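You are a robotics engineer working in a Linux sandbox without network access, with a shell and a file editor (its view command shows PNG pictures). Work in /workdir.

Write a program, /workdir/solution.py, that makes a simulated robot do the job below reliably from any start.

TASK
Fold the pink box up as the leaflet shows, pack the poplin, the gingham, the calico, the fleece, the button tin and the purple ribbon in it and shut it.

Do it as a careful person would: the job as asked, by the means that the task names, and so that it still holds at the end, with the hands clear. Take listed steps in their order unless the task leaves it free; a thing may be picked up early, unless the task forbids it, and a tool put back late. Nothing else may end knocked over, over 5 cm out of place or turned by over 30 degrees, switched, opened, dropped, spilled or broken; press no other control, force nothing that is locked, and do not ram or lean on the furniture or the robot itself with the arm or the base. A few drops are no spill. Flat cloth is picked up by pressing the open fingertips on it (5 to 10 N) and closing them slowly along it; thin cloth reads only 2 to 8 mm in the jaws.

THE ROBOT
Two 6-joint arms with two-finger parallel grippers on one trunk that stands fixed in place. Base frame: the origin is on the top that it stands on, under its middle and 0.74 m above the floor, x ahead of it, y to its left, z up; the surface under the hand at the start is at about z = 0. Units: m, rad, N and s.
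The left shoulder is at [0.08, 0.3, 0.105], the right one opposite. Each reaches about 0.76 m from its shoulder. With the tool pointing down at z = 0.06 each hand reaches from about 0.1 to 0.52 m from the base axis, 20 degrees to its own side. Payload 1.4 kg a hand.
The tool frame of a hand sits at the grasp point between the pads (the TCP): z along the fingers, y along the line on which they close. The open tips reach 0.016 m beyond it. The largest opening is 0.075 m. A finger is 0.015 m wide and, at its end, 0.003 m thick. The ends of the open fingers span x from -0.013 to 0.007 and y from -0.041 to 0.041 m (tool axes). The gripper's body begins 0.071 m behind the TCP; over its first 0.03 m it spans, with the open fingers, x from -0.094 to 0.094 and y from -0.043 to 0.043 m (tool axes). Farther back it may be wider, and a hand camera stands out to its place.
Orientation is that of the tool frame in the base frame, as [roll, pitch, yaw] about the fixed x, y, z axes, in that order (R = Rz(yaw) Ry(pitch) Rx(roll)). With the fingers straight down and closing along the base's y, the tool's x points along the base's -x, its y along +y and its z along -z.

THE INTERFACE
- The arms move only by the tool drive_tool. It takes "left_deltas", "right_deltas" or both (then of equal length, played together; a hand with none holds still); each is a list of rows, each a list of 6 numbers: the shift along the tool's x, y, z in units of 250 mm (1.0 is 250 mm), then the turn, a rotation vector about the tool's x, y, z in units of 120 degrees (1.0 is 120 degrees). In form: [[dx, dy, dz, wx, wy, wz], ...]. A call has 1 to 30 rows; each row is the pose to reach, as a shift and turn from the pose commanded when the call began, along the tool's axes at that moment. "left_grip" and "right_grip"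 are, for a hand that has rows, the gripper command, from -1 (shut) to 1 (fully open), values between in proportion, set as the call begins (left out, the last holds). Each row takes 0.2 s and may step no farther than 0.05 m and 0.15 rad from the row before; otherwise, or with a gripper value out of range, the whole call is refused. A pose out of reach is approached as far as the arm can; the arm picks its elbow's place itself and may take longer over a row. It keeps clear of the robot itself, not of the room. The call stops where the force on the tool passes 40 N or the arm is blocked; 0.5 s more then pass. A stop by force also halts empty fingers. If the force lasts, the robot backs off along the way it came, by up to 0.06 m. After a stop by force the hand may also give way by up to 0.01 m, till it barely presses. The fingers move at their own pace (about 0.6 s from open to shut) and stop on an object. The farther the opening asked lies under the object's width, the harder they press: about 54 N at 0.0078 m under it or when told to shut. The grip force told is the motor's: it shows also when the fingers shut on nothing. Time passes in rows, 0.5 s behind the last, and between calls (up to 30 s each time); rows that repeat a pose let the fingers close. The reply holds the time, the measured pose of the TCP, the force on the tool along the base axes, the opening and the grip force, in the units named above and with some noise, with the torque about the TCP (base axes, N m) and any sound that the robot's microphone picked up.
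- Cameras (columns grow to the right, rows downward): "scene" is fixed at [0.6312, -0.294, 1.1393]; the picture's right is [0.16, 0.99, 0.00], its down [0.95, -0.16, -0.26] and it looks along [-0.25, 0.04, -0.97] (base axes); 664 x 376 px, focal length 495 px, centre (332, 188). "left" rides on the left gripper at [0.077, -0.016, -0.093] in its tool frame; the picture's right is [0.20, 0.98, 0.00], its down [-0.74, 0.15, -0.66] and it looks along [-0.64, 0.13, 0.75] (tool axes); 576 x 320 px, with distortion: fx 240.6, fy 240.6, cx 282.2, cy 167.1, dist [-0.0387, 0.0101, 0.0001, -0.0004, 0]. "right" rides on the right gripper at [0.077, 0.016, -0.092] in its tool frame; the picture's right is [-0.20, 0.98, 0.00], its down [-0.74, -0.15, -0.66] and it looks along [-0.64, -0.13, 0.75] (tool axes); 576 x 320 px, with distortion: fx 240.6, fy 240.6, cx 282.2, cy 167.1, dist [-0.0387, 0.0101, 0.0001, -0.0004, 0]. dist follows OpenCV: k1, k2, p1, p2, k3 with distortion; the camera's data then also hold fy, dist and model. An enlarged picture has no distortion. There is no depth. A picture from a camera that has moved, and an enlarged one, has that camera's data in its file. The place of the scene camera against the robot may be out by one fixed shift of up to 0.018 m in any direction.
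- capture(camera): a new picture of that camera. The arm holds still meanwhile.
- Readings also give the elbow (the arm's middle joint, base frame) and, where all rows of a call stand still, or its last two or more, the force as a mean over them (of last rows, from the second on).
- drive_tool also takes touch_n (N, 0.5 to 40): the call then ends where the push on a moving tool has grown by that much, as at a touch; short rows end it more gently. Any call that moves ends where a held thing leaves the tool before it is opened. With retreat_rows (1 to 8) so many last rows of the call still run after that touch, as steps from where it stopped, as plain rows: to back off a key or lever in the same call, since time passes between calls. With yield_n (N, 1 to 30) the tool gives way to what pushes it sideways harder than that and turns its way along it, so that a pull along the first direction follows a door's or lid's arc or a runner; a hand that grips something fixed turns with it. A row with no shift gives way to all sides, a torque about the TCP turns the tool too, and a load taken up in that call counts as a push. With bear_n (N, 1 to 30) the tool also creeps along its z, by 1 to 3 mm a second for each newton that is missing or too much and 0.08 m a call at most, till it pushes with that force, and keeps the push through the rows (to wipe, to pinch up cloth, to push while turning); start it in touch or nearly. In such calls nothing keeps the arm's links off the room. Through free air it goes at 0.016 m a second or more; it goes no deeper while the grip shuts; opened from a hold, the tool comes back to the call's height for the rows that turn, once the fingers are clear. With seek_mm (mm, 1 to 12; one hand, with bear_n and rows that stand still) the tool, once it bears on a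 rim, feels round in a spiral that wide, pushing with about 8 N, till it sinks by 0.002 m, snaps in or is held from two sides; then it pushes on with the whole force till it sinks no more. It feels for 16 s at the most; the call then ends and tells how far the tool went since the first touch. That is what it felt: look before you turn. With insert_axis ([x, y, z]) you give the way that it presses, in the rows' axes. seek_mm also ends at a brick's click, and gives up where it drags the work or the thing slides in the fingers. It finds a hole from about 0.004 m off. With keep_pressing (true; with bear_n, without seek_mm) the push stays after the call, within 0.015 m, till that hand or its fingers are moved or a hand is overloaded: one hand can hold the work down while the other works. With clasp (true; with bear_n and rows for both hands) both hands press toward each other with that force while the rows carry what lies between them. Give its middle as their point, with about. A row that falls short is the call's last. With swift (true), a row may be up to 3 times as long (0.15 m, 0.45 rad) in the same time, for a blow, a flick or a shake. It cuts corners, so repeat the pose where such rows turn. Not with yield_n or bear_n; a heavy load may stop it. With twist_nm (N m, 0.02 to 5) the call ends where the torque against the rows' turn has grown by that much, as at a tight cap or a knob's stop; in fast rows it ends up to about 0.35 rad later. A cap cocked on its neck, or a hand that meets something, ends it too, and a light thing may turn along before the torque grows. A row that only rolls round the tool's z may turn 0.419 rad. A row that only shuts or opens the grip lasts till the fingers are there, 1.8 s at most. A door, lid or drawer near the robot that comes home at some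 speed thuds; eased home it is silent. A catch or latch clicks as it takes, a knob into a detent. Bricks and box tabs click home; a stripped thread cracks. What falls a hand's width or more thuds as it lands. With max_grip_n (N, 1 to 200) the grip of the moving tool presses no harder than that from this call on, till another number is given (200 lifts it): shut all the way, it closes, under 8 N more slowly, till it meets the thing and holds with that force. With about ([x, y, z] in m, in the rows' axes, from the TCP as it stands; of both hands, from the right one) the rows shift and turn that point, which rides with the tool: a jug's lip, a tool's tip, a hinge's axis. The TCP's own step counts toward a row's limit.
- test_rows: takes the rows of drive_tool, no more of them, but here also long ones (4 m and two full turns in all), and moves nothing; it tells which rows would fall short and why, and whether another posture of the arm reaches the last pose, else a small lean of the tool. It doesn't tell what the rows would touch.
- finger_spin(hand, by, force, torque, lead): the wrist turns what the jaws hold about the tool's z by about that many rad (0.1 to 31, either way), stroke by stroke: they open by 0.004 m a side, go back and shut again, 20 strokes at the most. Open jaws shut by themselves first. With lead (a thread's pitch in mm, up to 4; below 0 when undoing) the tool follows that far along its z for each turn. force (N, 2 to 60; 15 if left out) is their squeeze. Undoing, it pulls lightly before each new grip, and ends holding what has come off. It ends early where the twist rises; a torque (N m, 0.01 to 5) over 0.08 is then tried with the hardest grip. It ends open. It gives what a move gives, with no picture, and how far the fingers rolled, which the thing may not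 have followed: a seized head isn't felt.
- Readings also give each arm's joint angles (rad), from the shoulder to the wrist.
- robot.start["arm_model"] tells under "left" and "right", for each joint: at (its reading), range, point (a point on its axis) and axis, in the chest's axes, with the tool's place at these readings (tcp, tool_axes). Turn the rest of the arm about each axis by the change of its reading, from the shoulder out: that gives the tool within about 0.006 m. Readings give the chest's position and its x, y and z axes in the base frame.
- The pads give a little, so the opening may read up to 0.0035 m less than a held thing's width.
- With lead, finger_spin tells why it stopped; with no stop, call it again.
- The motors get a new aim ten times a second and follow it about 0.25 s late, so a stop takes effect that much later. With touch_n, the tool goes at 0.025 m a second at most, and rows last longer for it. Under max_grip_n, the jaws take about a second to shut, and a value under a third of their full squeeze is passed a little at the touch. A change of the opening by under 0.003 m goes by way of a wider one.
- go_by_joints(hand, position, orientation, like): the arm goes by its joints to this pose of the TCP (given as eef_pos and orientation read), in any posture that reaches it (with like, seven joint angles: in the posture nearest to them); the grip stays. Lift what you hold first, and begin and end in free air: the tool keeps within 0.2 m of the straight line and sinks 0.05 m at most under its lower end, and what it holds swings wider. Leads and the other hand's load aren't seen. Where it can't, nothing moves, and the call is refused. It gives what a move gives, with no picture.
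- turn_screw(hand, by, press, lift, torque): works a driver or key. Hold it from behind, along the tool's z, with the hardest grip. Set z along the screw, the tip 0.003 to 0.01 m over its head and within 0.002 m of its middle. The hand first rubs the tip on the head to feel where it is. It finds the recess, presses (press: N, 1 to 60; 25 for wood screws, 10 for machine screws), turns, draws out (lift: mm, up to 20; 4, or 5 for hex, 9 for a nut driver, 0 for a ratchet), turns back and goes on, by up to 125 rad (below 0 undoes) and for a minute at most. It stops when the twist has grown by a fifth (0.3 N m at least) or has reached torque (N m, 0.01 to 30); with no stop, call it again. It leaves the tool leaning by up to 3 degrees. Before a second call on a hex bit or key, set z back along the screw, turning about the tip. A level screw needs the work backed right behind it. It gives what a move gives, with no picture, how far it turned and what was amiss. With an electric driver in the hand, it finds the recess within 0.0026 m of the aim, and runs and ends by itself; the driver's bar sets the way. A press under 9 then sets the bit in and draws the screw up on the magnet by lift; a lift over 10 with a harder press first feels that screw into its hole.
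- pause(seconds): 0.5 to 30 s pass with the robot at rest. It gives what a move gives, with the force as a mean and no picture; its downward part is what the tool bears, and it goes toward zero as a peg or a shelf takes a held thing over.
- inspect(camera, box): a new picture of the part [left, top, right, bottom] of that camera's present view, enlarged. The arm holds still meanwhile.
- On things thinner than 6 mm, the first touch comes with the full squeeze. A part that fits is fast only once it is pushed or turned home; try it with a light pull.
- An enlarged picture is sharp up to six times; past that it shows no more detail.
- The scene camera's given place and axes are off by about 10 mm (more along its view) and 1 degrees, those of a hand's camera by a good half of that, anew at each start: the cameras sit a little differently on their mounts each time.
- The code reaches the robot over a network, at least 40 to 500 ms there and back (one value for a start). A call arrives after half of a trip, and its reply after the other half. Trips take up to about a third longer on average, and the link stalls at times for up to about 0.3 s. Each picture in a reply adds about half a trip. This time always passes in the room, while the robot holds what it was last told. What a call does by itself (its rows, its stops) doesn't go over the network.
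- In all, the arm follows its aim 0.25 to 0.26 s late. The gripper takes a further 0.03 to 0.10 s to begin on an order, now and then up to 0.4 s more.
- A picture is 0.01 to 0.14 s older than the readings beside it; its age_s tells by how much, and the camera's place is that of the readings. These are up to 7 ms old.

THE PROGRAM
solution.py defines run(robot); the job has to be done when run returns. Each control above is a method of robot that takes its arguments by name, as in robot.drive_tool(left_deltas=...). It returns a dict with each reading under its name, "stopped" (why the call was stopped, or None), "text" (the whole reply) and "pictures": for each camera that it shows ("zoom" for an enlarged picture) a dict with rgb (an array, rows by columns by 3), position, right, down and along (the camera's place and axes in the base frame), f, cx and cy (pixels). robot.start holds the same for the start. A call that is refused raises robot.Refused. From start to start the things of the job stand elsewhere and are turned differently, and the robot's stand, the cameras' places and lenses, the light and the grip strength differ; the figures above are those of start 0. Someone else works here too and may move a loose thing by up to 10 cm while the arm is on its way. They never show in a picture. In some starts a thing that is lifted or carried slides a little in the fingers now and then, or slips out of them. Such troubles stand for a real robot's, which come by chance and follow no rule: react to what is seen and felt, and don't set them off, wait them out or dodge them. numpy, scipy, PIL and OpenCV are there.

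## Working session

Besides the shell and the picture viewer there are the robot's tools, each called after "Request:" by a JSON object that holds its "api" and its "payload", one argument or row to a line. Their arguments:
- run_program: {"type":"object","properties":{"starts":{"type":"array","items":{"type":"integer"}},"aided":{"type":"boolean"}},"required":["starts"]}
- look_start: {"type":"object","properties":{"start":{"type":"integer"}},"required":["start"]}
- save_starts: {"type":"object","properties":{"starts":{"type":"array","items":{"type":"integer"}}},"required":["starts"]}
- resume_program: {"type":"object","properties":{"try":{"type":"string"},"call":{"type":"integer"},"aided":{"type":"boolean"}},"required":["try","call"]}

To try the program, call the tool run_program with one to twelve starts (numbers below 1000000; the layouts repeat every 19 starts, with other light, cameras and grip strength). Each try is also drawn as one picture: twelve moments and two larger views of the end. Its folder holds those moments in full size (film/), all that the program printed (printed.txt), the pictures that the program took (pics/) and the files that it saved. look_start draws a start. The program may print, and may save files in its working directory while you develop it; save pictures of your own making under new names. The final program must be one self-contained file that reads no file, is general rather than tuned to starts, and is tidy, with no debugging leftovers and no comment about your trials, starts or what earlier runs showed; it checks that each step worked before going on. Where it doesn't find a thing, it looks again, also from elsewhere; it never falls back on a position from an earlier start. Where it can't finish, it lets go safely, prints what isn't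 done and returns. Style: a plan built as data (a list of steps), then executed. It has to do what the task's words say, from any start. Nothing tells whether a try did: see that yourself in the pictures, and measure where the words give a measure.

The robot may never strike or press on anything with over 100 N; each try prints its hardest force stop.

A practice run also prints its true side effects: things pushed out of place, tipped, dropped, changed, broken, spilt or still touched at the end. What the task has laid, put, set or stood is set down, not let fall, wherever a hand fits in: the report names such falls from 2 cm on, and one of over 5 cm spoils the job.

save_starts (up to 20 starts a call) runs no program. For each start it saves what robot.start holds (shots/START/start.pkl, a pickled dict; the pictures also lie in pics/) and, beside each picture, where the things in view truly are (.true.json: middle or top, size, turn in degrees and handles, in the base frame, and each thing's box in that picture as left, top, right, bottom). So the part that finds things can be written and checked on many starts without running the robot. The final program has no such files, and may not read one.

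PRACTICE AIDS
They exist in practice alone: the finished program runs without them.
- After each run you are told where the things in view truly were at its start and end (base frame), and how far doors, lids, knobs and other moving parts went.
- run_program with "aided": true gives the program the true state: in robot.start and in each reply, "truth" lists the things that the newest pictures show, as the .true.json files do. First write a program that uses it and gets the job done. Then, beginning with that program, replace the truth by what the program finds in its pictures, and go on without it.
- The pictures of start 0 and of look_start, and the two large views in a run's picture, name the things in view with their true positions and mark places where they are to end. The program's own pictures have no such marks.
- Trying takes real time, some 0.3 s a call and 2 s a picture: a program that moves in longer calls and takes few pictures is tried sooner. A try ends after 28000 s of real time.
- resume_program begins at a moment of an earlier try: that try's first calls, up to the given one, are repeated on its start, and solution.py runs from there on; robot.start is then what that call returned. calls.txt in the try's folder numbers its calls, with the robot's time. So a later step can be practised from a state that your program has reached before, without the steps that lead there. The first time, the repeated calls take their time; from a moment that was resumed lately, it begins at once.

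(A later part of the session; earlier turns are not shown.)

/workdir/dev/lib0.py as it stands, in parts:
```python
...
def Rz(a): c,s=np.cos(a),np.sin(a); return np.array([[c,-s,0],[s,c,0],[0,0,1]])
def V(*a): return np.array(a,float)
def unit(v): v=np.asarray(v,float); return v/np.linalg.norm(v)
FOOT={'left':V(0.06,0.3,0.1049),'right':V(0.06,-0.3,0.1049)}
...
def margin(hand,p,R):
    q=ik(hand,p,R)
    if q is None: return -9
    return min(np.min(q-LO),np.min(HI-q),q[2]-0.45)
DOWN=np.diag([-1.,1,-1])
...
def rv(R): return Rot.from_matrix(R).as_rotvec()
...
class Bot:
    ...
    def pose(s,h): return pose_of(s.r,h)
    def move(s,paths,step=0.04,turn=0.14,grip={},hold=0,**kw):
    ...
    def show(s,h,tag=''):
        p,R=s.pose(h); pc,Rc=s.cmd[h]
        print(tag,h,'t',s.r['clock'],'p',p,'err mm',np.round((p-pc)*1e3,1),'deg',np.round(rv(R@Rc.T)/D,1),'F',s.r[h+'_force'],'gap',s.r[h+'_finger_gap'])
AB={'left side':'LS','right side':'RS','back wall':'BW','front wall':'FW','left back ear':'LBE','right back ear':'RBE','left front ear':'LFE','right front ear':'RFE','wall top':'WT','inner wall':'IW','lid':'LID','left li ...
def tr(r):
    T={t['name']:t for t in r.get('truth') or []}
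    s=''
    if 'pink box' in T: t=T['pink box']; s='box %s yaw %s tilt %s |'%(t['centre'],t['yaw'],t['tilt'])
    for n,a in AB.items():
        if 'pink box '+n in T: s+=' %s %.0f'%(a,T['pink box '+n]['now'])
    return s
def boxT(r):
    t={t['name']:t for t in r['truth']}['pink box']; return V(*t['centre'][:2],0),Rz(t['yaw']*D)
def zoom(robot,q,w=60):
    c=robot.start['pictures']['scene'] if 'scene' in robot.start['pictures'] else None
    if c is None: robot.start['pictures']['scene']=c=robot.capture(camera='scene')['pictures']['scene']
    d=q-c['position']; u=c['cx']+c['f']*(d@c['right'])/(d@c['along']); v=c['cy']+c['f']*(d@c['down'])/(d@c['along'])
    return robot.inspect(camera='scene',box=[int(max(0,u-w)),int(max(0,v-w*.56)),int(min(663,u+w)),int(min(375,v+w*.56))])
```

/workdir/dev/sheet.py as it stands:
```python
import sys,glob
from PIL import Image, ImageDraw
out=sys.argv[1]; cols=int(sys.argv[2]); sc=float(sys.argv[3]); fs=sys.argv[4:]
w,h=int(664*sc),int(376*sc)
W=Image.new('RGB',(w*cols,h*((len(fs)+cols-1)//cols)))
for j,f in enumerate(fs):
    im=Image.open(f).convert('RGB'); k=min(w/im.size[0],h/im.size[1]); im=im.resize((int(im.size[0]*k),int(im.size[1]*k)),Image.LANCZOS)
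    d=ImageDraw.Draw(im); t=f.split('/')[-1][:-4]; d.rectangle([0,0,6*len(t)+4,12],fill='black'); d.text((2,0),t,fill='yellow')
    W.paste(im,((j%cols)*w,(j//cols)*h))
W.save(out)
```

View /workdir/pics/a.png

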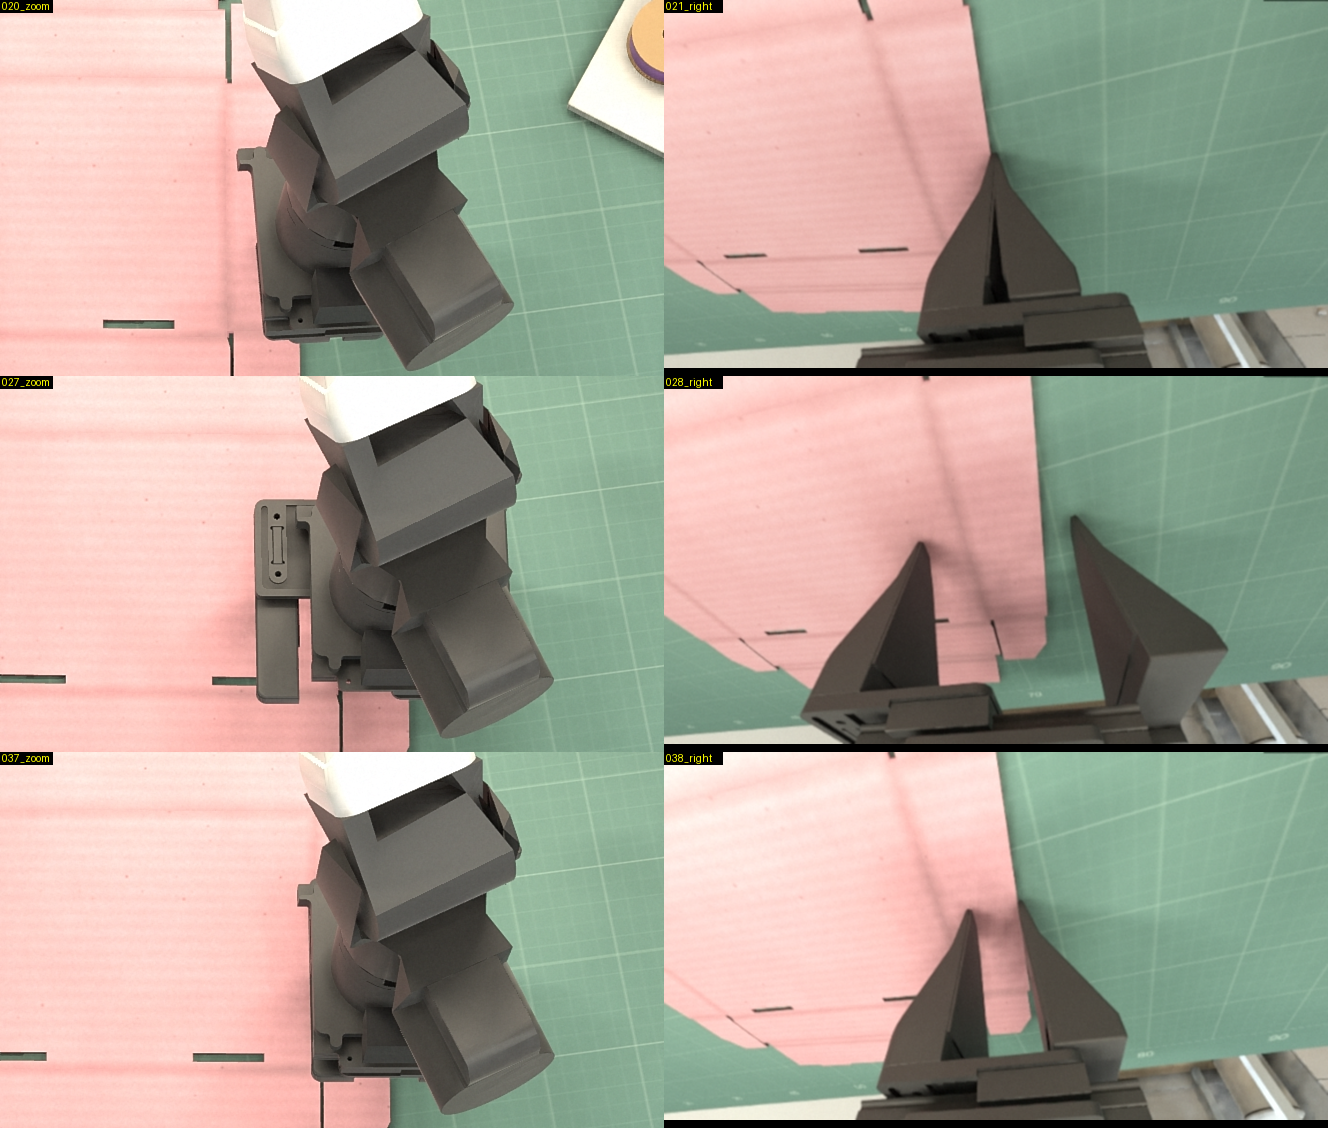

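```bash
cd /workdir; cat >> dev/lib0.py <<'EOF'
TIP=V(0.0,0,0.016)
def at(p,R,pt=TIP): return (np.asarray(p)-R@pt,R)
def frame(z,x):
    z=unit(z); x=unit(x-z*(z@x)); return np.c_[x,np.cross(z,x),z]
def touch(b,h,d,n=4,**kw):
    p0,R=b.cmd[h]; u=unit(d)
    b.r=b.robot.drive_tool(**{h+'_deltas':[[float(x) for x in R.T@d/0.25]+[0,0,0]]},touch_n=n,**kw)
    b.cmd[h]=(p0+u*(u@(b.pose(h)[0]-p0)),R) if b.r['stopped'] else (p0+d,R)
    return b.r
EOF
cat > dev/e3.py <<'EOF'
def run(robot):
    b=Bot(robot); h='right'; L='left'
    c,B=boxT(b.r)
    ph=c+B@V(0.06,0,0); u=unit((ph-FOOT[L])*V(1,1,0))
    RL=frame(u*np.sin(35*D)-V(0,0,np.cos(35*D)),-u)
    print(margin(L,*at(ph,RL)))
    R=B@Rz(-90*D)@DOWN
    p=c+B@V(-0.155,0,0)
    b.move({h:[at(p+V(0,0,0.08),R),at(p+V(0,0,0.02),R)],L:[at(ph+V(0,0,0.10),RL),at(ph+V(0,0,0.02),RL)]},grip={h:-1,L:0.5}); b.show(h); b.show(L)
    touch(b,L,V(0,0,-0.04)); b.show(L)
    for i in range(4):
        b.move({L:[(b.cmd[L][0]-V(0,0,0.003),RL)]},hold=2); b.show(L)
    touch(b,h,V(0,0,-0.04)); b.show(h); b.show(L)
    z0=(b.pose(h)[0]+R@TIP)[2]
    r=robot.capture(camera='scene'); robot.capture(camera=h); print(tr(r))
    b.move({h:[(b.cmd[h][0]+V(0,0,0.0005),R)]})
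    touch(b,h,B@V(0.03,0,0),3); b.show(h); print(tr(b.r))
    e=b.pose(h)[0]+R@TIP; print('edge',B.T@(e-c))
    def go(x,z,R1=R):
        b.move({h:[at(e+B@V(x,0,z),R1)]},step=0.01); print(x.__round__(4),round(z,4),tr(b.r)); b.show(h)
    go(0.005,0)
    for a in (5,10,20,30,40,50):
        go(0.04-0.034*np.cos(a*D),0.034*np.sin(a*D))
    zoom(robot,p); robot.capture(camera=h)
    go(0.04,0.022); go(0.0,0.022)
    b.r=robot.pause(seconds=10); print(tr(b.r))
    go(0.05,0.022); go(0.0,0.022)
    go(0.06,0.022); go(0.0,0.022)
    go(0.065,0.022); go(0.07,0.012);zoom(robot,p); robot.capture(camera=h); go(0.06,0.022); go(0.0,0.022)
    b.r=robot.pause(seconds=10); print(tr(b.r))
    b.show(L)
    zoom(robot,p); robot.capture(camera=L)
EOF
cat dev/lib0.py dev/e3.py > solution.py
cat > dev/last.sh <<'EOF'
#!/bin/bash
# usage: last.sh cols scale first last
cd /workdir; d=$(ls -d runs/* | tail -1); echo $d
python3 dev/sheet.py pics/a.png ${1:-2} ${2:-1} $(ls $d/pics/*.png | grep -v /000_ | sed -n ${3:-1},${4:-12}p)
EOF
chmod +x dev/last.sh
```

```text
(no output)
```

Request:
{"api": "run_program", "payload": {
  "starts": [14],
  "aided": true
}}

```text
start 14: the program ran to its end; ended at 59 s after 36 calls; force stops 0; side effects: kit box is still touched; picture: runs/005_start14/film.png
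truly, at the start (base frame, m): pink box middle [0.253, -0.203, 0.002], turned 67.0 degrees; poplin middle [0.42, 0.175, 0.016], turned -124.0 degrees; pink box inside top [0.251, -0.203, 0.003], turned 67.0 degrees; gingham middle [0.352, 0.086, 0.016], turned -129.0 degrees; calico middle [0.357, 0.222, 0.016], turned -130.0 degrees; fleece middle [0.29, 0.133, 0.016], turned -125.0 degrees; purple ribbon middle [0.232, 0.184, 0.017], turned -127.0 degrees; pink box inner wall middle [0.379, -0.256, 0.002], turned to 0.0 degrees (shut 90.0, open 0.0); pink box wall top middle [0.358, -0.247, 0.002], turned to -0.0 degrees (shut 90.0, open 0.0); pink box front wall middle [0.337, -0.239, 0.002], turned to -0.0 degrees (shut 90.0, open 0.0); goods board middle [0.324, 0.177, 0.004], turned -127.0 degrees; pink box right front ear middle [0.385, -0.128, 0.002], turned to 0.0 degrees (shut 90.0, open 0.0); pink box left side middle [0.206, -0.315, 0.002], turned to 0.0 degrees (shut 90.0, open 0.0); pink box right side middle [0.3, -0.092, 0.002], turned to 0.0 degrees (shut 90.0, open 0.0); pink box back wall middle [0.169, -0.168, 0.002], turned to -0.0 degrees (shut 90.0, open 0.0); pink box left back ear middle [0.123, -0.28, 0.002], turned to 0.0 degrees (shut 90.0, open 0.0)
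truly, at the end (base frame, m): pink box middle [0.254, -0.207, 0.002], turned 67.0 degrees; poplin middle [0.42, 0.175, 0.016], turned -124.0 degrees; pink box inside top [0.253, -0.207, 0.003], turned 67.0 degrees; gingham middle [0.352, 0.086, 0.016], turned -129.0 degrees; calico middle [0.357, 0.222, 0.016], turned -130.0 degrees; fleece middle [0.29, 0.133, 0.016], turned -125.0 degrees; button tin middle [0.291, 0.264, 0.017], turned -127.0 degrees; purple ribbon middle [0.232, 0.184, 0.017], turned -127.0 degrees; pink box right side middle [0.302, -0.096, 0.002], turned to 0.0 degrees (shut 90.0, open 0.0); pink box right back ear middle [0.218, -0.061, 0.002], turned to 0.0 degrees (shut 90.0, open 0.0); pink box back wall middle [0.17, -0.172, 0.002], turned to 0.0 degrees (shut 90.0, open 0.0); pink box right front ear middle [0.387, -0.132, 0.002], turned to -0.0 degrees (shut 90.0, open 0.0); pink box front wall middle [0.338, -0.243, 0.002], turned to -0.0 degrees (shut 90.0, open 0.0); pink box wall top middle [0.36, -0.252, 0.002], turned to -0.0 degrees (shut 90.0, open 0.0); pink box left side middle [0.207, -0.319, 0.002], turned to 0.0 degrees (shut 90.0, open 0.0); pink box inner wall middle [0.38, -0.261, 0.002], turned to -0.0 degrees (shut 90.0, open 0.0)
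truly, parts that move: pink box inner wall turns from 90 (shut) to 0 (open) degrees: 0 at the start, 0 to 0 on the way, -0 at the end; pink box wall top turns from 90 (shut) to 0 (open) degrees: -0 at the start, -0 to -0 on the way, -0 at the end; pink box front wall turns from 90 (shut) to 0 (open) degrees: -0 at the start, -0 to -0 on the way, -0 at the end; pink box right front ear turns from 90 (shut) to 0 (open) degrees: 0 at the start, 0 to 0 on the way, -0 at the end; pink box left side turns from 90 (shut) to 0 (open) degrees: 0 at the start, 0 to 0 on the way, 0 at the end; pink box right side turns from 90 (shut) to 0 (open) degrees: 0 at the start, 0 to 0 on the way, 0 at the end; pink box back wall turns from 90 (shut) to 0 (open) degrees: -0 at the start, -0 to -0 on the way, 0 at the end; pink box left back ear turns from 90 (shut) to 0 (open) degrees: 0 at the start, 0 to 0 on the way, 0 at the end
.1 -0.1] F [-0.4, -1.1, -0.1] gap 0.0
0.04 0.022 box [0.254, -0.207, 0.002] yaw 67.0 tilt 0 | LS 0 RS 0 BW 0 FW -0 RBE 0 RFE -0 WT -0 IW -0
 right t 22.2 p [ 0.2189 -0.2832  0.1408] err mm [-0.3 -0.  60.6] deg [ 0.2  0.1 -0.1] F [-2.1, -0.7, -0.7] gap 0.0
0.0 0.022 box [0.254, -0.207, 0.002] yaw 67.0 tilt 0 | LS 0 RS 0 BW 0 FW -0 RBE 0 RFE -0 WT -0 IW -0
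 right t 23.6 p [ 0.2064 -0.3204  0.1414] err mm [ 2.8 -0.4 61.2] deg [-0.1 -0.3 -0. ] F [1.7, 1.4, 0.5] gap 0.0
box [0.254, -0.207, 0.002] yaw 67.0 tilt 0 | LS 0 RS 0 BW 0 FW -0 RBE 0 RFE -0 WT -0 IW -0
0.05 0.022 box [0.254, -0.207, 0.002] yaw 67.0 tilt 0 | LS 0 RS 0 BW 0 FW -0 RBE 0 RFE -0 WT -0 IW -0
 right t 36.0 p [ 0.2232 -0.2743  0.1404] err mm [ 0.1 -0.3 60.2] deg [ 0.2  0.2 -0.1] F [-0.5, 0.0, -0.4] gap 0.0
0.0 0.022 box [0.254, -0.207, 0.002] yaw 67.0 tilt 0 | LS 0 RS 0 BW 0 FW -0 RBE 0 RFE -0 WT -0 IW -0
 right t 37.8 p [ 0.2067 -0.3198  0.1416] err mm [ 3.1  0.2 61.4] deg [-0.  -0.2 -0. ] F [0.7, 0.9, -0.3] gap 0.0
0.06 0.022 box [0.254, -0.207, 0.002] yaw 67.0 tilt 0 | LS 0 RS 0 BW 0 FW -0 RBE 0 RFE -0 WT -0 IW -0
 right t 39.6 p [ 0.2266 -0.2643  0.1415] err mm [-0.4  0.5 61.3] deg [ 0.2  0.2 -0.1] F [-0.8, -1.2, -0.4] gap 0.0
0.0 0.022 box [0.254, -0.207, 0.002] yaw 67.0 tilt 0 | LS 0 RS 0 BW 0 FW -0 RBE 0 RFE -0 WT -0 IW -0
 right t 41.5 p [ 0.2069 -0.3206  0.1417] err mm [ 3.3 -0.6 61.5] deg [-0.1 -0.3 -0. ] F [0.8, 0.1, -1.9] gap 0.0
0.065 0.022 box [0.254, -0.207, 0.002] yaw 67.0 tilt 0 | LS 0 RS 0 BW 0 FW -0 RBE 0 RFE -0 WT -0 IW -0
 right t 43.5 p [ 0.2284 -0.26    0.1412] err mm [-0.6  0.2 61. ] deg [ 0.2  0.2 -0. ] F [-0.9, -1.3, -0.3] gap 0.0
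0.07 0.012 box [0.254, -0.207, 0.002] yaw 67.0 tilt 0 | LS 0 RS 0 BW 0 FW -0 RBE 0 RFE -0 WT -0 IW -0
 right t 44.5 p [ 0.2326 -0.2559  0.1328] err mm [ 1.6 -0.3 62.6] deg [ 0.3 -0.1 -0.1] F [-0.7, -1.1, -0.1] gap 0.0
0.06 0.022 box [0.254, -0.207, 0.002] yaw 67.0 tilt 0 | LS 0 RS 0 BW 0 FW -0 RBE 0 RFE -0 WT -0 IW -0
 right t 45.9 p [ 0.2286 -0.2633  0.1409] err mm [ 1.6  1.5 60.7] deg [ 0.2  0.1 -0. ] F [-0.4, 0.0, -1.0] gap 0.0
0.0 0.022 box [0.254, -0.207, 0.002] yaw 67.0 tilt 0 | LS 0 RS 0 BW 0 FW -0 RBE 0 RFE -0 WT -0 IW -0
 right t 47.7 p [ 0.2062 -0.3217  0.1411] err mm [ 2.6 -1.7 60.9] deg [-0.2 -0.2 -0. ] F [0.2, 1.0, 0.4] gap 0.0
box [0.254, -0.207, 0.002] yaw 67.0 tilt 0 | LS 0 RS 0 BW 0 FW -0 RBE 0 RFE -0 WT -0 IW -0
 left t 58.3 p [ 0.2753 -0.1454  0.021 ] err mm [ 2.9 -5.9 10.2] deg [-1.8 -0.6  0.2] F [-0.6, 0.4, 3.6] gap 0.056
```

```bash
cd /workdir; d=$(ls -d runs/* | tail -1); cat $d/printed.txt; dev/last.sh 3 0.8
```

```text
1.212532638857151
 right t 3.4 p [ 0.1934 -0.3464  0.0607] err mm [ 1.  -0.7 24.7] deg [-0.2 -0.  -0.1] F [1.4, -1.0, -0.5] gap 0.0
 left t 3.4 p [ 0.2739 -0.1407  0.0367] err mm [ 1.5 -1.2  3.6] deg [-0.3 -0.1  0.3] F [-0.4, -0.1, 1.3] gap 0.056
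 left t 5.0 p [ 0.2741 -0.1407  0.0228] err mm [ 1.7 -1.2  0. ] deg [-0.3  0.   0.3] F [0.1, 0.8, -0.5] gap 0.056
 left t 6.3 p [ 0.2741 -0.1418  0.022 ] err mm [ 1.7 -2.3  2.2] deg [-0.5 -0.1  0.3] F [-0.4, -0.6, 0.7] gap 0.056
 left t 7.5 p [ 0.2747 -0.1429  0.0215] err mm [ 2.3 -3.4  4.7] deg [-0.9 -0.3  0.3] F [0.5, 0.2, 2.2] gap 0.056
 left t 8.7 p [ 0.275  -0.1438  0.0214] err mm [ 2.6 -4.3  7.6] deg [-1.3 -0.3  0.2] F [-0.1, 0.4, 3.3] gap 0.056
 left t 9.9 p [ 0.2752 -0.145   0.021 ] err mm [ 2.8 -5.5 10.2] deg [-1.7 -0.5  0.2] F [-0.6, 0.9, 2.6] gap 0.056
 right t 10.7 p [ 0.1939 -0.3465  0.0595] err mm [ 1.5 -0.8 63.5] deg [-0.3 -0.1 -0. ] F [0.6, 0.2, 0.0] gap 0.0
 left t 10.7 p [ 0.2752 -0.145   0.021 ] err mm [ 2.8 -5.5 10.2] deg [-1.7 -0.5  0.2] F [0.0, 0.9, 4.0] gap 0.056
box [0.254, -0.207, 0.002] yaw 67.0 tilt 0 | LS 0 RS 0 BW 0 FW 0 LBE 0 RBE 0 LFE -0 RFE -0
 right t 13.7 p [ 0.2036 -0.32    0.0582] err mm [-0.6 -1.9 61.7] deg [-0.1  0.  -0.1] F [0.1, -0.2, -0.4] gap 0.0
box [0.254, -0.207, 0.002] yaw 67.0 tilt 0 | LS 0 RS 0 BW 0 FW -0 LBE 0 RBE 0 LFE -0 RFE -0
edge [-0.127  -0.0002  0.0422]
0.005 0 box [0.254, -0.207, 0.002] yaw 67.0 tilt 0 | LS 0 RS 0 BW 0 FW -0 LBE 0 RBE 0 RFE -0 WT -0
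 right t 15.7 p [ 0.2074 -0.3165  0.1188] err mm [ 1.8 -1.1 60.6] deg [-0.   0.1 -0.1] F [-0.2, 0.3, 0.8] gap 0.0
0.0061 0.003 box [0.254, -0.207, 0.002] yaw 67.0 tilt 0 | LS 0 RS 0 BW 0 FW -0 LBE 0 RBE 0 RFE -0 WT -0
 right t 16.5 p [ 0.2075 -0.3149  0.1214] err mm [ 1.5 -0.5 60.2] deg [-0.   0.2 -0.2] F [0.6, 0.6, -0.7] gap 0.0
0.0065 0.0059 box [0.254, -0.207, 0.002] yaw 67.0 tilt 0 | LS 0 RS 0 BW 0 FW -0 LBE 0 RBE 0 RFE -0 WT -0
 right t 17.3 p [ 0.2077 -0.3146  0.1247] err mm [ 1.6 -0.6 60.6] deg [-0.   0.1 -0.2] F [0.2, 0.0, 0.0] gap 0.0
0.0081 0.0116 box [0.254, -0.207, 0.002] yaw 67.0 tilt 0 | LS 0 RS 0 BW 0 FW -0 LBE 0 RBE 0 RFE -0 WT -0
 right t 18.1 p [ 0.2082 -0.313   0.1296] err mm [ 1.5 -0.4 59.8] deg [-0.  0. -0.] F [0.2, -0.3, -1.0] gap 0.0
0.0106 0.017 box [0.254, -0.207, 0.002] yaw 67.0 tilt 0 | LS 0 RS 0 BW 0 FW -0 RBE 0 RFE -0 WT -0 IW -0
 right t 19.0 p [ 0.2087 -0.3108  0.1356] err mm [ 1.  -0.5 60.4] deg [-0.  0. -0.] F [-1.0, 0.0, -1.1] gap 0.0
0.014 0.0219 box [0.254, -0.207, 0.002] yaw 67.0 tilt 0 | LS 0 RS 0 BW 0 FW -0 RBE 0 RFE -0 WT -0 IW -0
 right t 19.8 p [ 0.2105 -0.3081  0.1408] err mm [ 1.4 -0.9 60.7] deg [-0.1 -0.1 -0.1] F [-0.5, -0.5, 0.0] gap 0.0
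0.0181 0.026 box [0.254, -0.207, 0.002] yaw 67.0 tilt 0 | LS 0 RS 0 BW 0 FW -0 RBE 0 RFE -0 WT -0 IW -0
 right t 20.6 p [ 0.2116 -0.304   0.145 ] err mm [ 0.9 -0.7 60.8] deg [ 0.  -0.1 -0.1] F [-0.4, -1.1, -0.1] gap 0.0
0.04 0.022 box [0.254, -0.207, 0.002] yaw 67.0 tilt 0 | LS 0 RS 0 BW 0 FW -0 RBE 0 RFE -0 WT -0 IW -0
 right t 22.2 p [ 0.2189 -0.2832  0.1408] err mm [-0.3 -0.  60.6] deg [ 0.2  0.1 -0.1] F [-2.1, -0.7, -0.7] gap 0.0
0.0 0.022 box [0.254, -0.207, 0.002] yaw 67.0 tilt 0 | LS 0 RS 0 BW 0 FW -0 RBE 0 RFE -0 WT -0 IW -0
 right t 23.6 p [ 0.2064 -0.3204  0.1414] err mm [ 2.8 -0.4 61.2] deg [-0.1 -0.3 -0. ] F [1.7, 1.4, 0.5] gap 0.0
box [0.254, -0.207, 0.002] yaw 67.0 tilt 0 | LS 0 RS 0 BW 0 FW -0 RBE 0 RFE -0 WT -0 IW -0
0.05 0.022 box [0.254, -0.207, 0.002] yaw 67.0 tilt 0 | LS 0 RS 0 BW 0 FW -0 RBE 0 RFE -0 WT -0 IW -0
 right t 36.0 p [ 0.2232 -0.2743  0.1404] err mm [ 0.1 -0.3 60.2] deg [ 0.2  0.2 -0.1] F [-0.5, 0.0, -0.4] gap 0.0
0.0 0.022 box [0.254, -0.207, 0.002] yaw 67.0 tilt 0 | LS 0 RS 0 BW 0 FW -0 RBE 0 RFE -0 WT -0 IW -0
 right t 37.8 p [ 0.2067 -0.3198  0.1416] err mm [ 3.1  0.2 61.4] deg [-0.  -0.2 -0. ] F [0.7, 0.9, -0.3] gap 0.0
0.06 0.022 box [0.254, -0.207, 0.002] yaw 67.0 tilt 0 | LS 0 RS 0 BW 0 FW -0 RBE 0 RFE -0 WT -0 IW -0
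 right t 39.6 p [ 0.2266 -0.2643  0.1415] err mm [-0.4  0.5 61.3] deg [ 0.2  0.2 -0.1] F [-0.8, -1.2, -0.4] gap 0.0
0.0 0.022 box [0.254, -0.207, 0.002] yaw 67.0 tilt 0 | LS 0 RS 0 BW 0 FW -0 RBE 0 RFE -0 WT -0 IW -0
 right t 41.5 p [ 0.2069 -0.3206  0.1417] err mm [ 3.3 -0.6 61.5] deg [-0.1 -0.3 -0. ] F [0.8, 0.1, -1.9] gap 0.0
0.065 0.022 box [0.254, -0.207, 0.002] yaw 67.0 tilt 0 | LS 0 RS 0 BW 0 FW -0 RBE 0 RFE -0 WT -0 IW -0
 right t 43.5 p [ 0.2284 -0.26    0.1412] err mm [-0.6  0.2 61. ] deg [ 0.2  0.2 -0. ] F [-0.9, -1.3, -0.3] gap 0.0
0.07 0.012 box [0.254, -0.207, 0.002] yaw 67.0 tilt 0 | LS 0 RS 0 BW 0 FW -0 RBE 0 RFE -0 WT -0 IW -0
 right t 44.5 p [ 0.2326 -0.2559  0.1328] err mm [ 1.6 -0.3 62.6] deg [ 0.3 -0.1 -0.1] F [-0.7, -1.1, -0.1] gap 0.0
0.06 0.022 box [0.254, -0.207, 0.002] yaw 67.0 tilt 0 | LS 0 RS 0 BW 0 FW -0 RBE 0 RFE -0 WT -0 IW -0
 right t 45.9 p [ 0.2286 -0.2633  0.1409] err mm [ 1.6  1.5 60.7] deg [ 0.2  0.1 -0. ] F [-0.4, 0.0, -1.0] gap 0.0
0.0 0.022 box [0.254, -0.207, 0.002] yaw 67.0 tilt 0 | LS 0 RS 0 BW 0 FW -0 RBE 0 RFE -0 WT -0 IW -0
 right t 47.7 p [ 0.2062 -0.3217  0.1411] err mm [ 2.6 -1.7 60.9] deg [-0.2 -0.2 -0. ] F [0.2, 1.0, 0.4] gap 0.0
box [0.254, -0.207, 0.002] yaw 67.0 tilt 0 | LS 0 RS 0 BW 0 FW -0 RBE 0 RFE -0 WT -0 IW -0
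 left t 58.3 p [ 0.2753 -0.1454  0.021 ] err mm [ 2.9 -5.9 10.2] deg [-1.8 -0.6  0.2] F [-0.6, 0.4, 3.6] gap 0.056
runs/005_start14
```

View /workdir/pics/a.png

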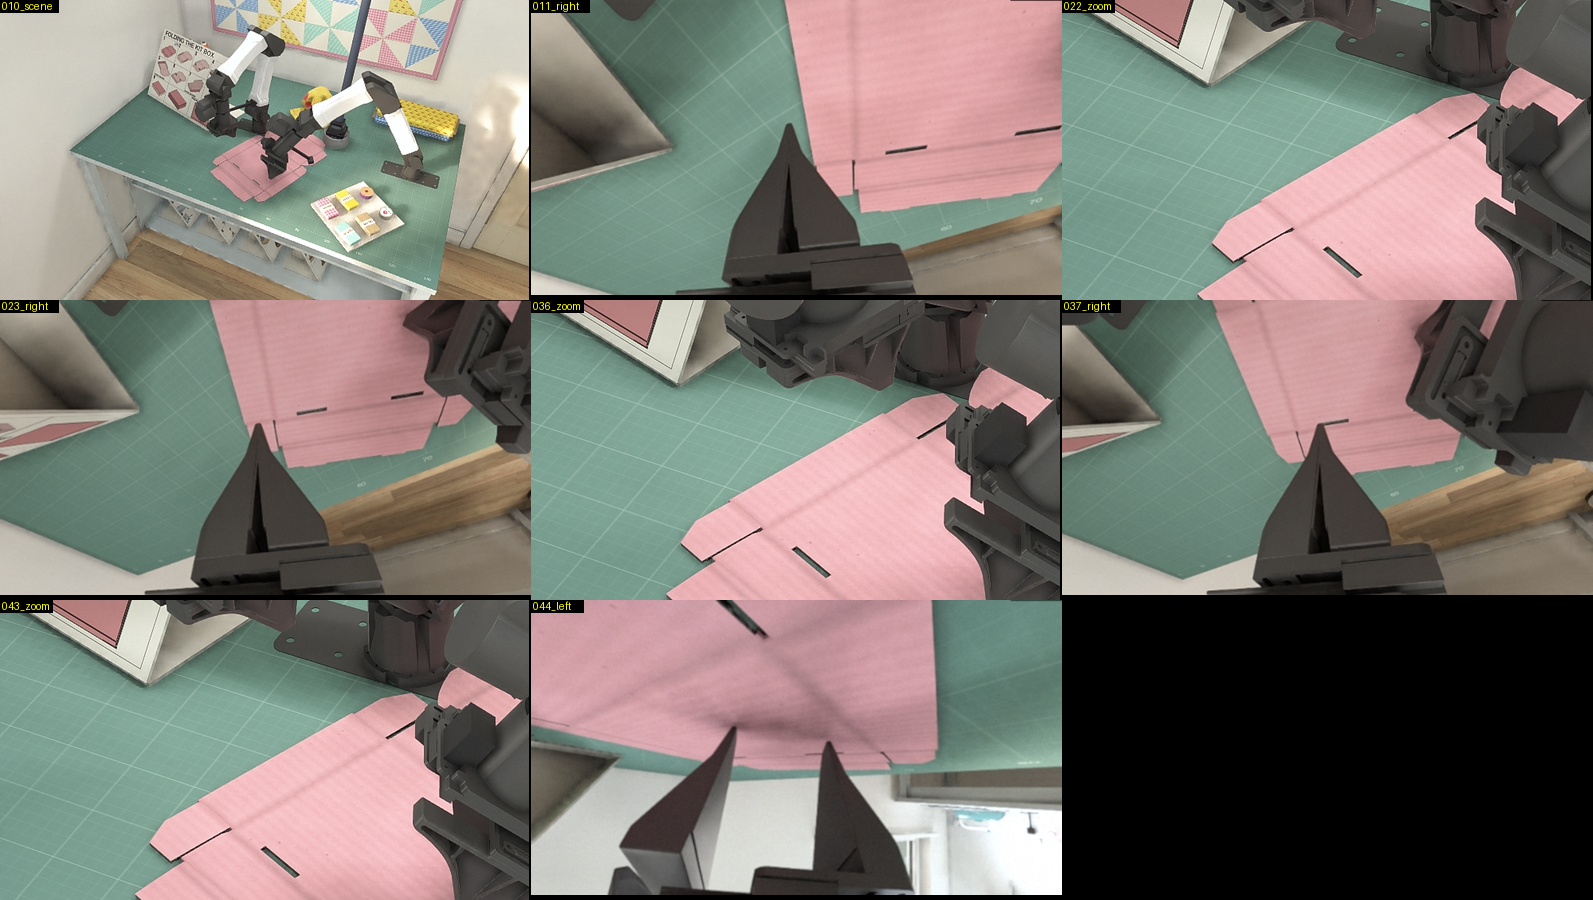

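```bash
cd /workdir; cat >> dev/lib0.py <<'EOF'
import builtins
def print(*a):
    with open('log.txt','a') as f: builtins.print(*a,file=f)
def _show(s,h,tag=''):
    p,R=s.pose(h); pc,Rc=s.cmd[h]
    print(tag,h[0],'tip',np.round((p+R@TIP)*1e3,1),'err',np.round((p+R@TIP-pc-Rc@TIP)*1e3,1),'F',s.r.get(h+'_mean force',s.r[h+'_force']))
Bot.show=_show
def test(b,h,poses):
    p0,R0=b.cmd[h]
    return b.robot.test_rows(**{h+'_deltas':[[float(x) for x in np.r_[R0.T@(p-p0)/0.25,rv(R0.T@R)/(120*D)]] for p,R in poses]})
def ang(r,*ns):
    T={t['name']:t for t in r.get('truth') or []}; inv={v:'pink box '+k for k,v in AB.items()}
    return ' '.join('%s %s'%(n,T.get(inv[n],{}).get('now')) for n in ns)
EOF
python3 - <<'EOF'
s=open('/workdir/dev/e3.py').read()
s=s.replace("    ph=c+B@V(0.06,0,0)","    print(test(b,h,[at(V(0.25,-0.34,0.0),DOWN),at(V(0.19,-0.34,0.0),DOWN)])['text'])\n    ph=c+B@V(0.06,0,0)")
s=s.replace("print(x.__round__(4),round(z,4),tr(b.r)); b.show(h)","b.show(h,'%.3f %.3f '%(x,z)+ang(b.r,'LS'))")
s=s.replace("V(0,0,0.003),RL","V(0,0,0.006),RL")
open('/workdir/dev/e3.py','w').write(s)
EOF
cat dev/lib0.py dev/e3.py > solution.py
```

```text
(no output)
```

Request:
{"api": "run_program", "payload": {
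  "starts": [15],
  "aided": true
}}

```text
start 15: the program ran to its end; ended at 56 s after 37 calls; force stops 0; side effects: none; picture: runs/006_start15/film.png
truly, at the start (base frame, m): pink box middle [0.313, -0.298, 0.002], turned 84.0 degrees; poplin middle [0.279, 0.215, 0.016], turned -35.0 degrees; gingham middle [0.367, 0.146, 0.016], turned -40.0 degrees; calico middle [0.231, 0.153, 0.016], turned -41.0 degrees; fleece middle [0.32, 0.084, 0.016], turned -36.0 degrees; button tin middle [0.189, 0.087, 0.017], turned -38.0 degrees; purple ribbon middle [0.268, 0.026, 0.017], turned -38.0 degrees; pink box front wall middle [0.404, -0.308, 0.002], turned to -0.0 degrees (shut 90.0, open 0.0); pink box wall top middle [0.426, -0.311, 0.002], turned to -0.0 degrees (shut 90.0, open 0.0); pink box inner wall middle [0.448, -0.313, 0.002], turned to 0.0 degrees (shut 90.0, open 0.0); pink box right front ear middle [0.418, -0.188, 0.002], turned to 0.0 degrees (shut 90.0, open 0.0); pink box left front ear middle [0.391, -0.429, 0.002], turned to 0.0 degrees (shut 90.0, open 0.0); pink box right side middle [0.326, -0.178, 0.002], turned to 0.0 degrees (shut 90.0, open 0.0); pink box left side middle [0.299, -0.418, 0.002], turned to 0.0 degrees (shut 90.0, open 0.0); pink box back wall middle [0.222, -0.288, 0.002], turned to -0.0 degrees (shut 90.0, open 0.0); pink box right back ear middle [0.236, -0.168, 0.002], turned to 0.0 degrees (shut 90.0, open 0.0)
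truly, at the end (base frame, m): pink box middle [0.315, -0.302, 0.002], turned 83.0 degrees; poplin middle [0.279, 0.215, 0.016], turned -35.0 degrees; pink box inside top [0.313, -0.302, 0.003], turned 83.0 degrees; gingham middle [0.367, 0.146, 0.016], turned -40.0 degrees; calico middle [0.231, 0.153, 0.016], turned -41.0 degrees; fleece middle [0.32, 0.084, 0.016], turned -36.0 degrees; button tin middle [0.189, 0.087, 0.017], turned -38.0 degrees; purple ribbon middle [0.268, 0.026, 0.017], turned -38.0 degrees; pink box right side middle [0.328, -0.182, 0.002], turned to 0.1 degrees (shut 90.0, open 0.0); pink box left side middle [0.301, -0.422, 0.002], turned to 0.0 degrees (shut 90.0, open 0.0); pink box right front ear middle [0.42, -0.192, 0.002], turned to 0.0 degrees (shut 90.0, open 0.0); pink box left back ear middle [0.211, -0.412, 0.002], turned to 0.1 degrees (shut 90.0, open 0.0); pink box right back ear middle [0.238, -0.172, 0.002], turned to 0.1 degrees (shut 90.0, open 0.0); pink box left front ear middle [0.392, -0.433, 0.002], turned to 0.0 degrees (shut 90.0, open 0.0); pink box front wall middle [0.405, -0.312, 0.002], turned to 0.0 degrees (shut 90.0, open 0.0); pink box back wall middle [0.224, -0.291, 0.002], turned to -0.0 degrees (shut 90.0, open 0.0)
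truly, parts that move: pink box front wall turns from 90 (shut) to 0 (open) degrees: -0 at the start, -0 to -0 on the way, 0 at the end; pink box wall top turns from 90 (shut) to 0 (open) degrees: -0 at the start, -0 to -0 on the way, -0 at the end; pink box inner wall turns from 90 (shut) to 0 (open) degrees: 0 at the start, 0 to 0 on the way, 0 at the end; pink box right front ear turns from 90 (shut) to 0 (open) degrees: 0 at the start, 0 to 0 on the way, 0 at the end; pink box left front ear turns from 90 (shut) to 0 (open) degrees: 0 at the start, 0 to 0 on the way, 0 at the end; pink box right side turns from 90 (shut) to 0 (open) degrees: 0 at the start, 0 to 0.1 on the way, 0.1 at the end; pink box left side turns from 90 (shut) to 0 (open) degrees: 0 at the start, 0 to 0 on the way, 0 at the end; pink box back wall turns from 90 (shut) to 0 (open) degrees: -0 at the start, -0 to -0 on the way, -0 at the end
```

```bash
cd /workdir; d=$(ls -d runs/* | tail -1); cat $d/log.txt; dev/last.sh 3 0.8
```

```text
right hand would fall short: row 2 (row 2: the arm would meet the robot's body; short by 0.033 m and 0.0 rad; no clear posture reaches the last pose from here; it does with the tool turned by [-0.367, 0.367, 0.0] rad about the base axes)
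0.4964985253736785
 r tip [ 297.4 -453.8   22.1] err [ 0.6 -1.6  2.1] F [0.4, 0.9, 1.0]
 l tip [ 321.7 -241.9   27.3] err [ 2.4 -3.6  7.3] F [-0.2, -0.7, 0.3]
 l tip [ 320.4 -238.1   26.4] err [1.2 0.2 0.1] F [-1.1, 1.8, -1.0]
 l tip [ 320.4 -238.4   22.3] err [ 1.2 -0.1  2. ] F [1.05, -1.56, 1.91]
 l tip [ 321.8 -240.8   22. ] err [ 2.5 -2.5  7.7] F [0.42, -1.06, 3.7]
 l tip [ 323.4 -240.8   21.4] err [ 4.2 -2.5 13.1] F [-0.57, 1.26, 5.63]
 l tip [ 322.6 -243.1   21.7] err [ 3.3 -4.8 19.4] F [0.66, -1.07, 6.29]
 r tip [ 297.2 -452.9    0.6] err [ 0.4 -0.8  0. ] F [-0.6, 0.0, 0.0]
 l tip [ 323.1 -242.5   23.8] err [ 3.8 -4.2 21.5] F [0.4, -0.4, 0.4]
box [0.315, -0.302, 0.002] yaw 83.0 tilt 0 | LS 0 RS 0 BW 0 FW 0 LBE 0 LFE -0 RFE 0 WT -0
 r tip [ 297.  -451.2    0. ] err [ 0.1 -0.1 -1.1] F [0.5, -0.3, 0.0]
box [0.315, -0.302, 0.002] yaw 83.0 tilt 0 | LS 0 RS 0 BW 0 FW 0 LBE 0 LFE -0 RFE 0 WT -0
edge [-0.1539 -0.0001  0.    ]
0.005 0.000 LS 0.0 r tip [ 298.3 -448.4   -0.2] err [ 0.8 -2.2 -0.2] F [0.6, -1.8, 0.8]
0.006 0.003 LS 0.0 r tip [ 297.6 -446.     0.5] err [ 0.  -1.  -2.5] F [0.5, -0.3, 0.2]
0.007 0.006 LS 0.0 r tip [ 297.1 -445.2    2.2] err [-0.6 -0.6 -3.7] F [0.8, 0.5, 1.1]
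0.008 0.012 LS 0.0 r tip [ 296.7 -443.4    8.4] err [-1.1 -0.3 -3.2] F [1.0, 0.0, -0.8]
0.011 0.017 LS 0.0 r tip [ 296.6 -440.6   14.1] err [-1.5  0.  -2.9] F [-1.0, -0.8, 0.3]
0.014 0.022 LS 0.0 r tip [ 297.7 -438.6   19.4] err [-0.7 -1.4 -2.5] F [2.1, -0.8, -0.3]
0.018 0.026 LS 0.0 r tip [ 297.4 -433.6   23.3] err [-1.5 -0.5 -2.7] F [0.0, -0.4, -1.7]
0.040 0.022 LS 0.0 r tip [ 301.  -412.8   20.4] err [-0.2 -1.5 -1.6] F [0.9, -0.7, -0.2]
0.000 0.022 LS 0.0 r tip [ 297.8 -450.2   20.8] err [ 0.8  0.9 -1.2] F [-0.8, -0.3, -0.6]
box [0.315, -0.302, 0.002] yaw 83.0 tilt 0 | LS 0 RS 0 BW -0 FW 0 LBE 0 LFE 0 RFE 0 WT -0
0.050 0.022 LS 0.0 r tip [ 301.3 -402.3   20.1] err [-0.9 -0.9 -1.9] F [1.3, -1.0, -0.4]
0.000 0.022 LS 0.0 r tip [ 296.6 -451.1   20.7] err [-0.4 -0.  -1.3] F [1.3, -0.1, 0.1]
0.060 0.022 LS 0.0 r tip [ 303.6 -392.7   20.5] err [ 0.3 -1.3 -1.5] F [1.1, -0.7, 0.9]
0.000 0.022 LS 0.0 r tip [ 295.6 -451.7   21.4] err [-1.4 -0.6 -0.6] F [-1.3, 0.9, 0.2]
0.065 0.022 LS 0.0 r tip [ 303.2 -388.    20. ] err [-0.6 -1.5 -2. ] F [0.5, 0.0, 0.9]
0.070 0.012 LS 0.0 r tip [ 304.8 -383.1   12.8] err [ 0.5 -1.6  0.8] F [0.0, 0.1, 0.2]
0.060 0.022 LS 0.0 r tip [ 303.1 -391.7   19.3] err [-0.2 -0.3 -2.7] F [0.3, -0.4, -0.1]
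0.000 0.022 LS 0.0 r tip [ 296.9 -452.4   21.8] err [-0.1 -1.3 -0.2] F [-2.6, 1.3, -0.2]
box [0.315, -0.302, 0.002] yaw 83.0 tilt 0 | LS 0 RS 0 BW -0 FW 0 LBE 0 LFE 0 RFE 0 WT -0
 l tip [ 323.3 -242.2   23.6] err [ 4.  -3.9 21.3] F [0.07, -0.12, 0.06]
runs/006_start15
```

View /workdir/pics/a.png

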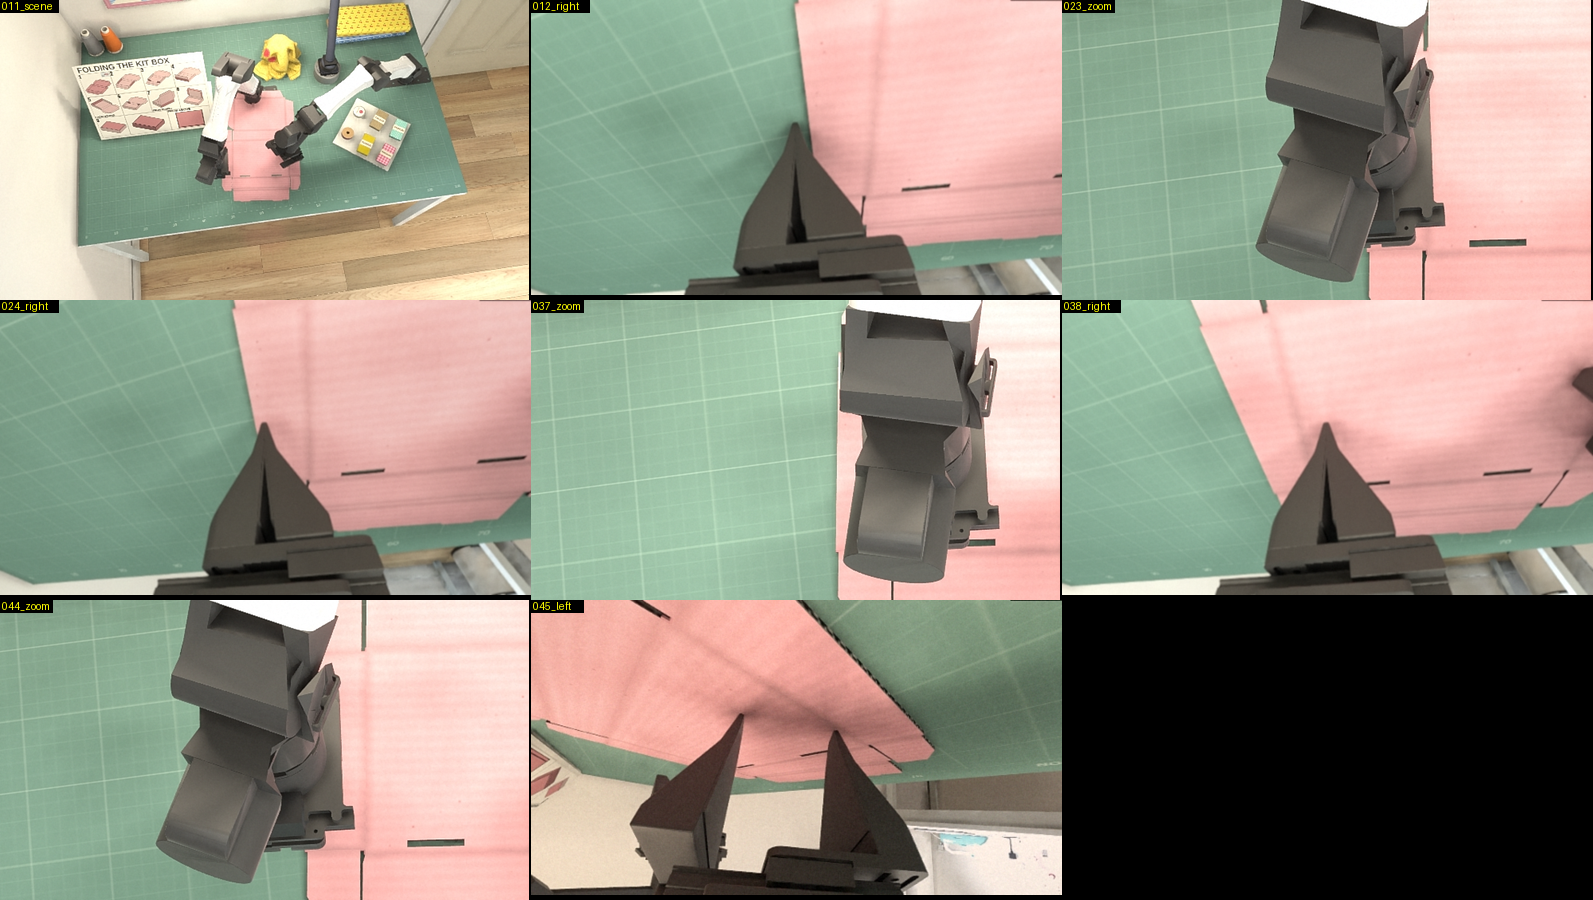

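```bash
cd /workdir; cat > dev/e3.py <<'EOF'
def run(robot):
    b=Bot(robot); h='right'; L='left'
    c,B=boxT(b.r)
    ph=c+B@V(0.06,0,0); u=unit((ph-FOOT[L])*V(1,1,0))
    RL=frame(u*np.sin(35*D)-V(0,0,np.cos(35*D)),-u)
    R=B@Rz(-90*D)@DOWN
    p=c+B@V(-0.16,0,0)
    b.move({h:[at(p+V(0,0,0.08),R),at(p+V(0,0,0.02),R)],L:[at(ph+V(0,0,0.10),RL),at(ph+V(0,0,0.04),RL)]},grip={h:-1,L:0.5}); b.show(h); b.show(L)
    touch(b,h,V(0,0,-0.04)); b.show(h); b.show(L)
    z0=(b.pose(h)[0]+R@TIP)[2]
    b.move({L:[(b.cmd[L][0]-V(0,0,0.015),RL)]}); b.show(L)
    b.r=robot.drive_tool(left_deltas=[[0]*6]*15,bear_n=12,keep_pressing=True,insert_axis=[float(x) for x in RL.T@V(0,0,-1)]); b.show(L); print(b.r['stopped'],b.r['text'].split('chest axes')[1])
    r=robot.capture(camera='scene'); print(tr(r)); c,B=boxT(r)
    e=c+B@V(-0.1445,0,z0+0.0005)
    def go(x,z,R1=R):
        b.move({h:[at(e+B@V(x,0,z),R1)]},step=0.01); b.show(h,'%.3f %.3f '%(x,z)+ang(b.r,'LS')+str(boxT(b.r)[0]))
    for x in (-0.005,0,0.004,0.008,0.012): go(x,0)
    robot.capture(camera=h)
    for a in (5,10,20,30,40,50):
        go(0.04-0.028*np.cos(a*D),0.034*np.sin(a*D))
    robot.capture(camera=h)
    go(0.04,0.022); go(0.0,0.022)
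    b.r=robot.pause(seconds=10); print(tr(b.r))
    go(0.05,0.022); go(0.0,0.022)
    go(0.06,0.022); go(0.0,0.022)
    go(0.065,0.022); go(0.07,0.012); robot.capture(camera=h); go(0.06,0.022); go(0.0,0.022)
    b.r=robot.pause(seconds=10); print(tr(b.r))
    b.show(L)
    robot.capture(camera=h); robot.capture(camera=L)
EOF
cat dev/lib0.py dev/e3.py > solution.py
```

```text
(no output)
```

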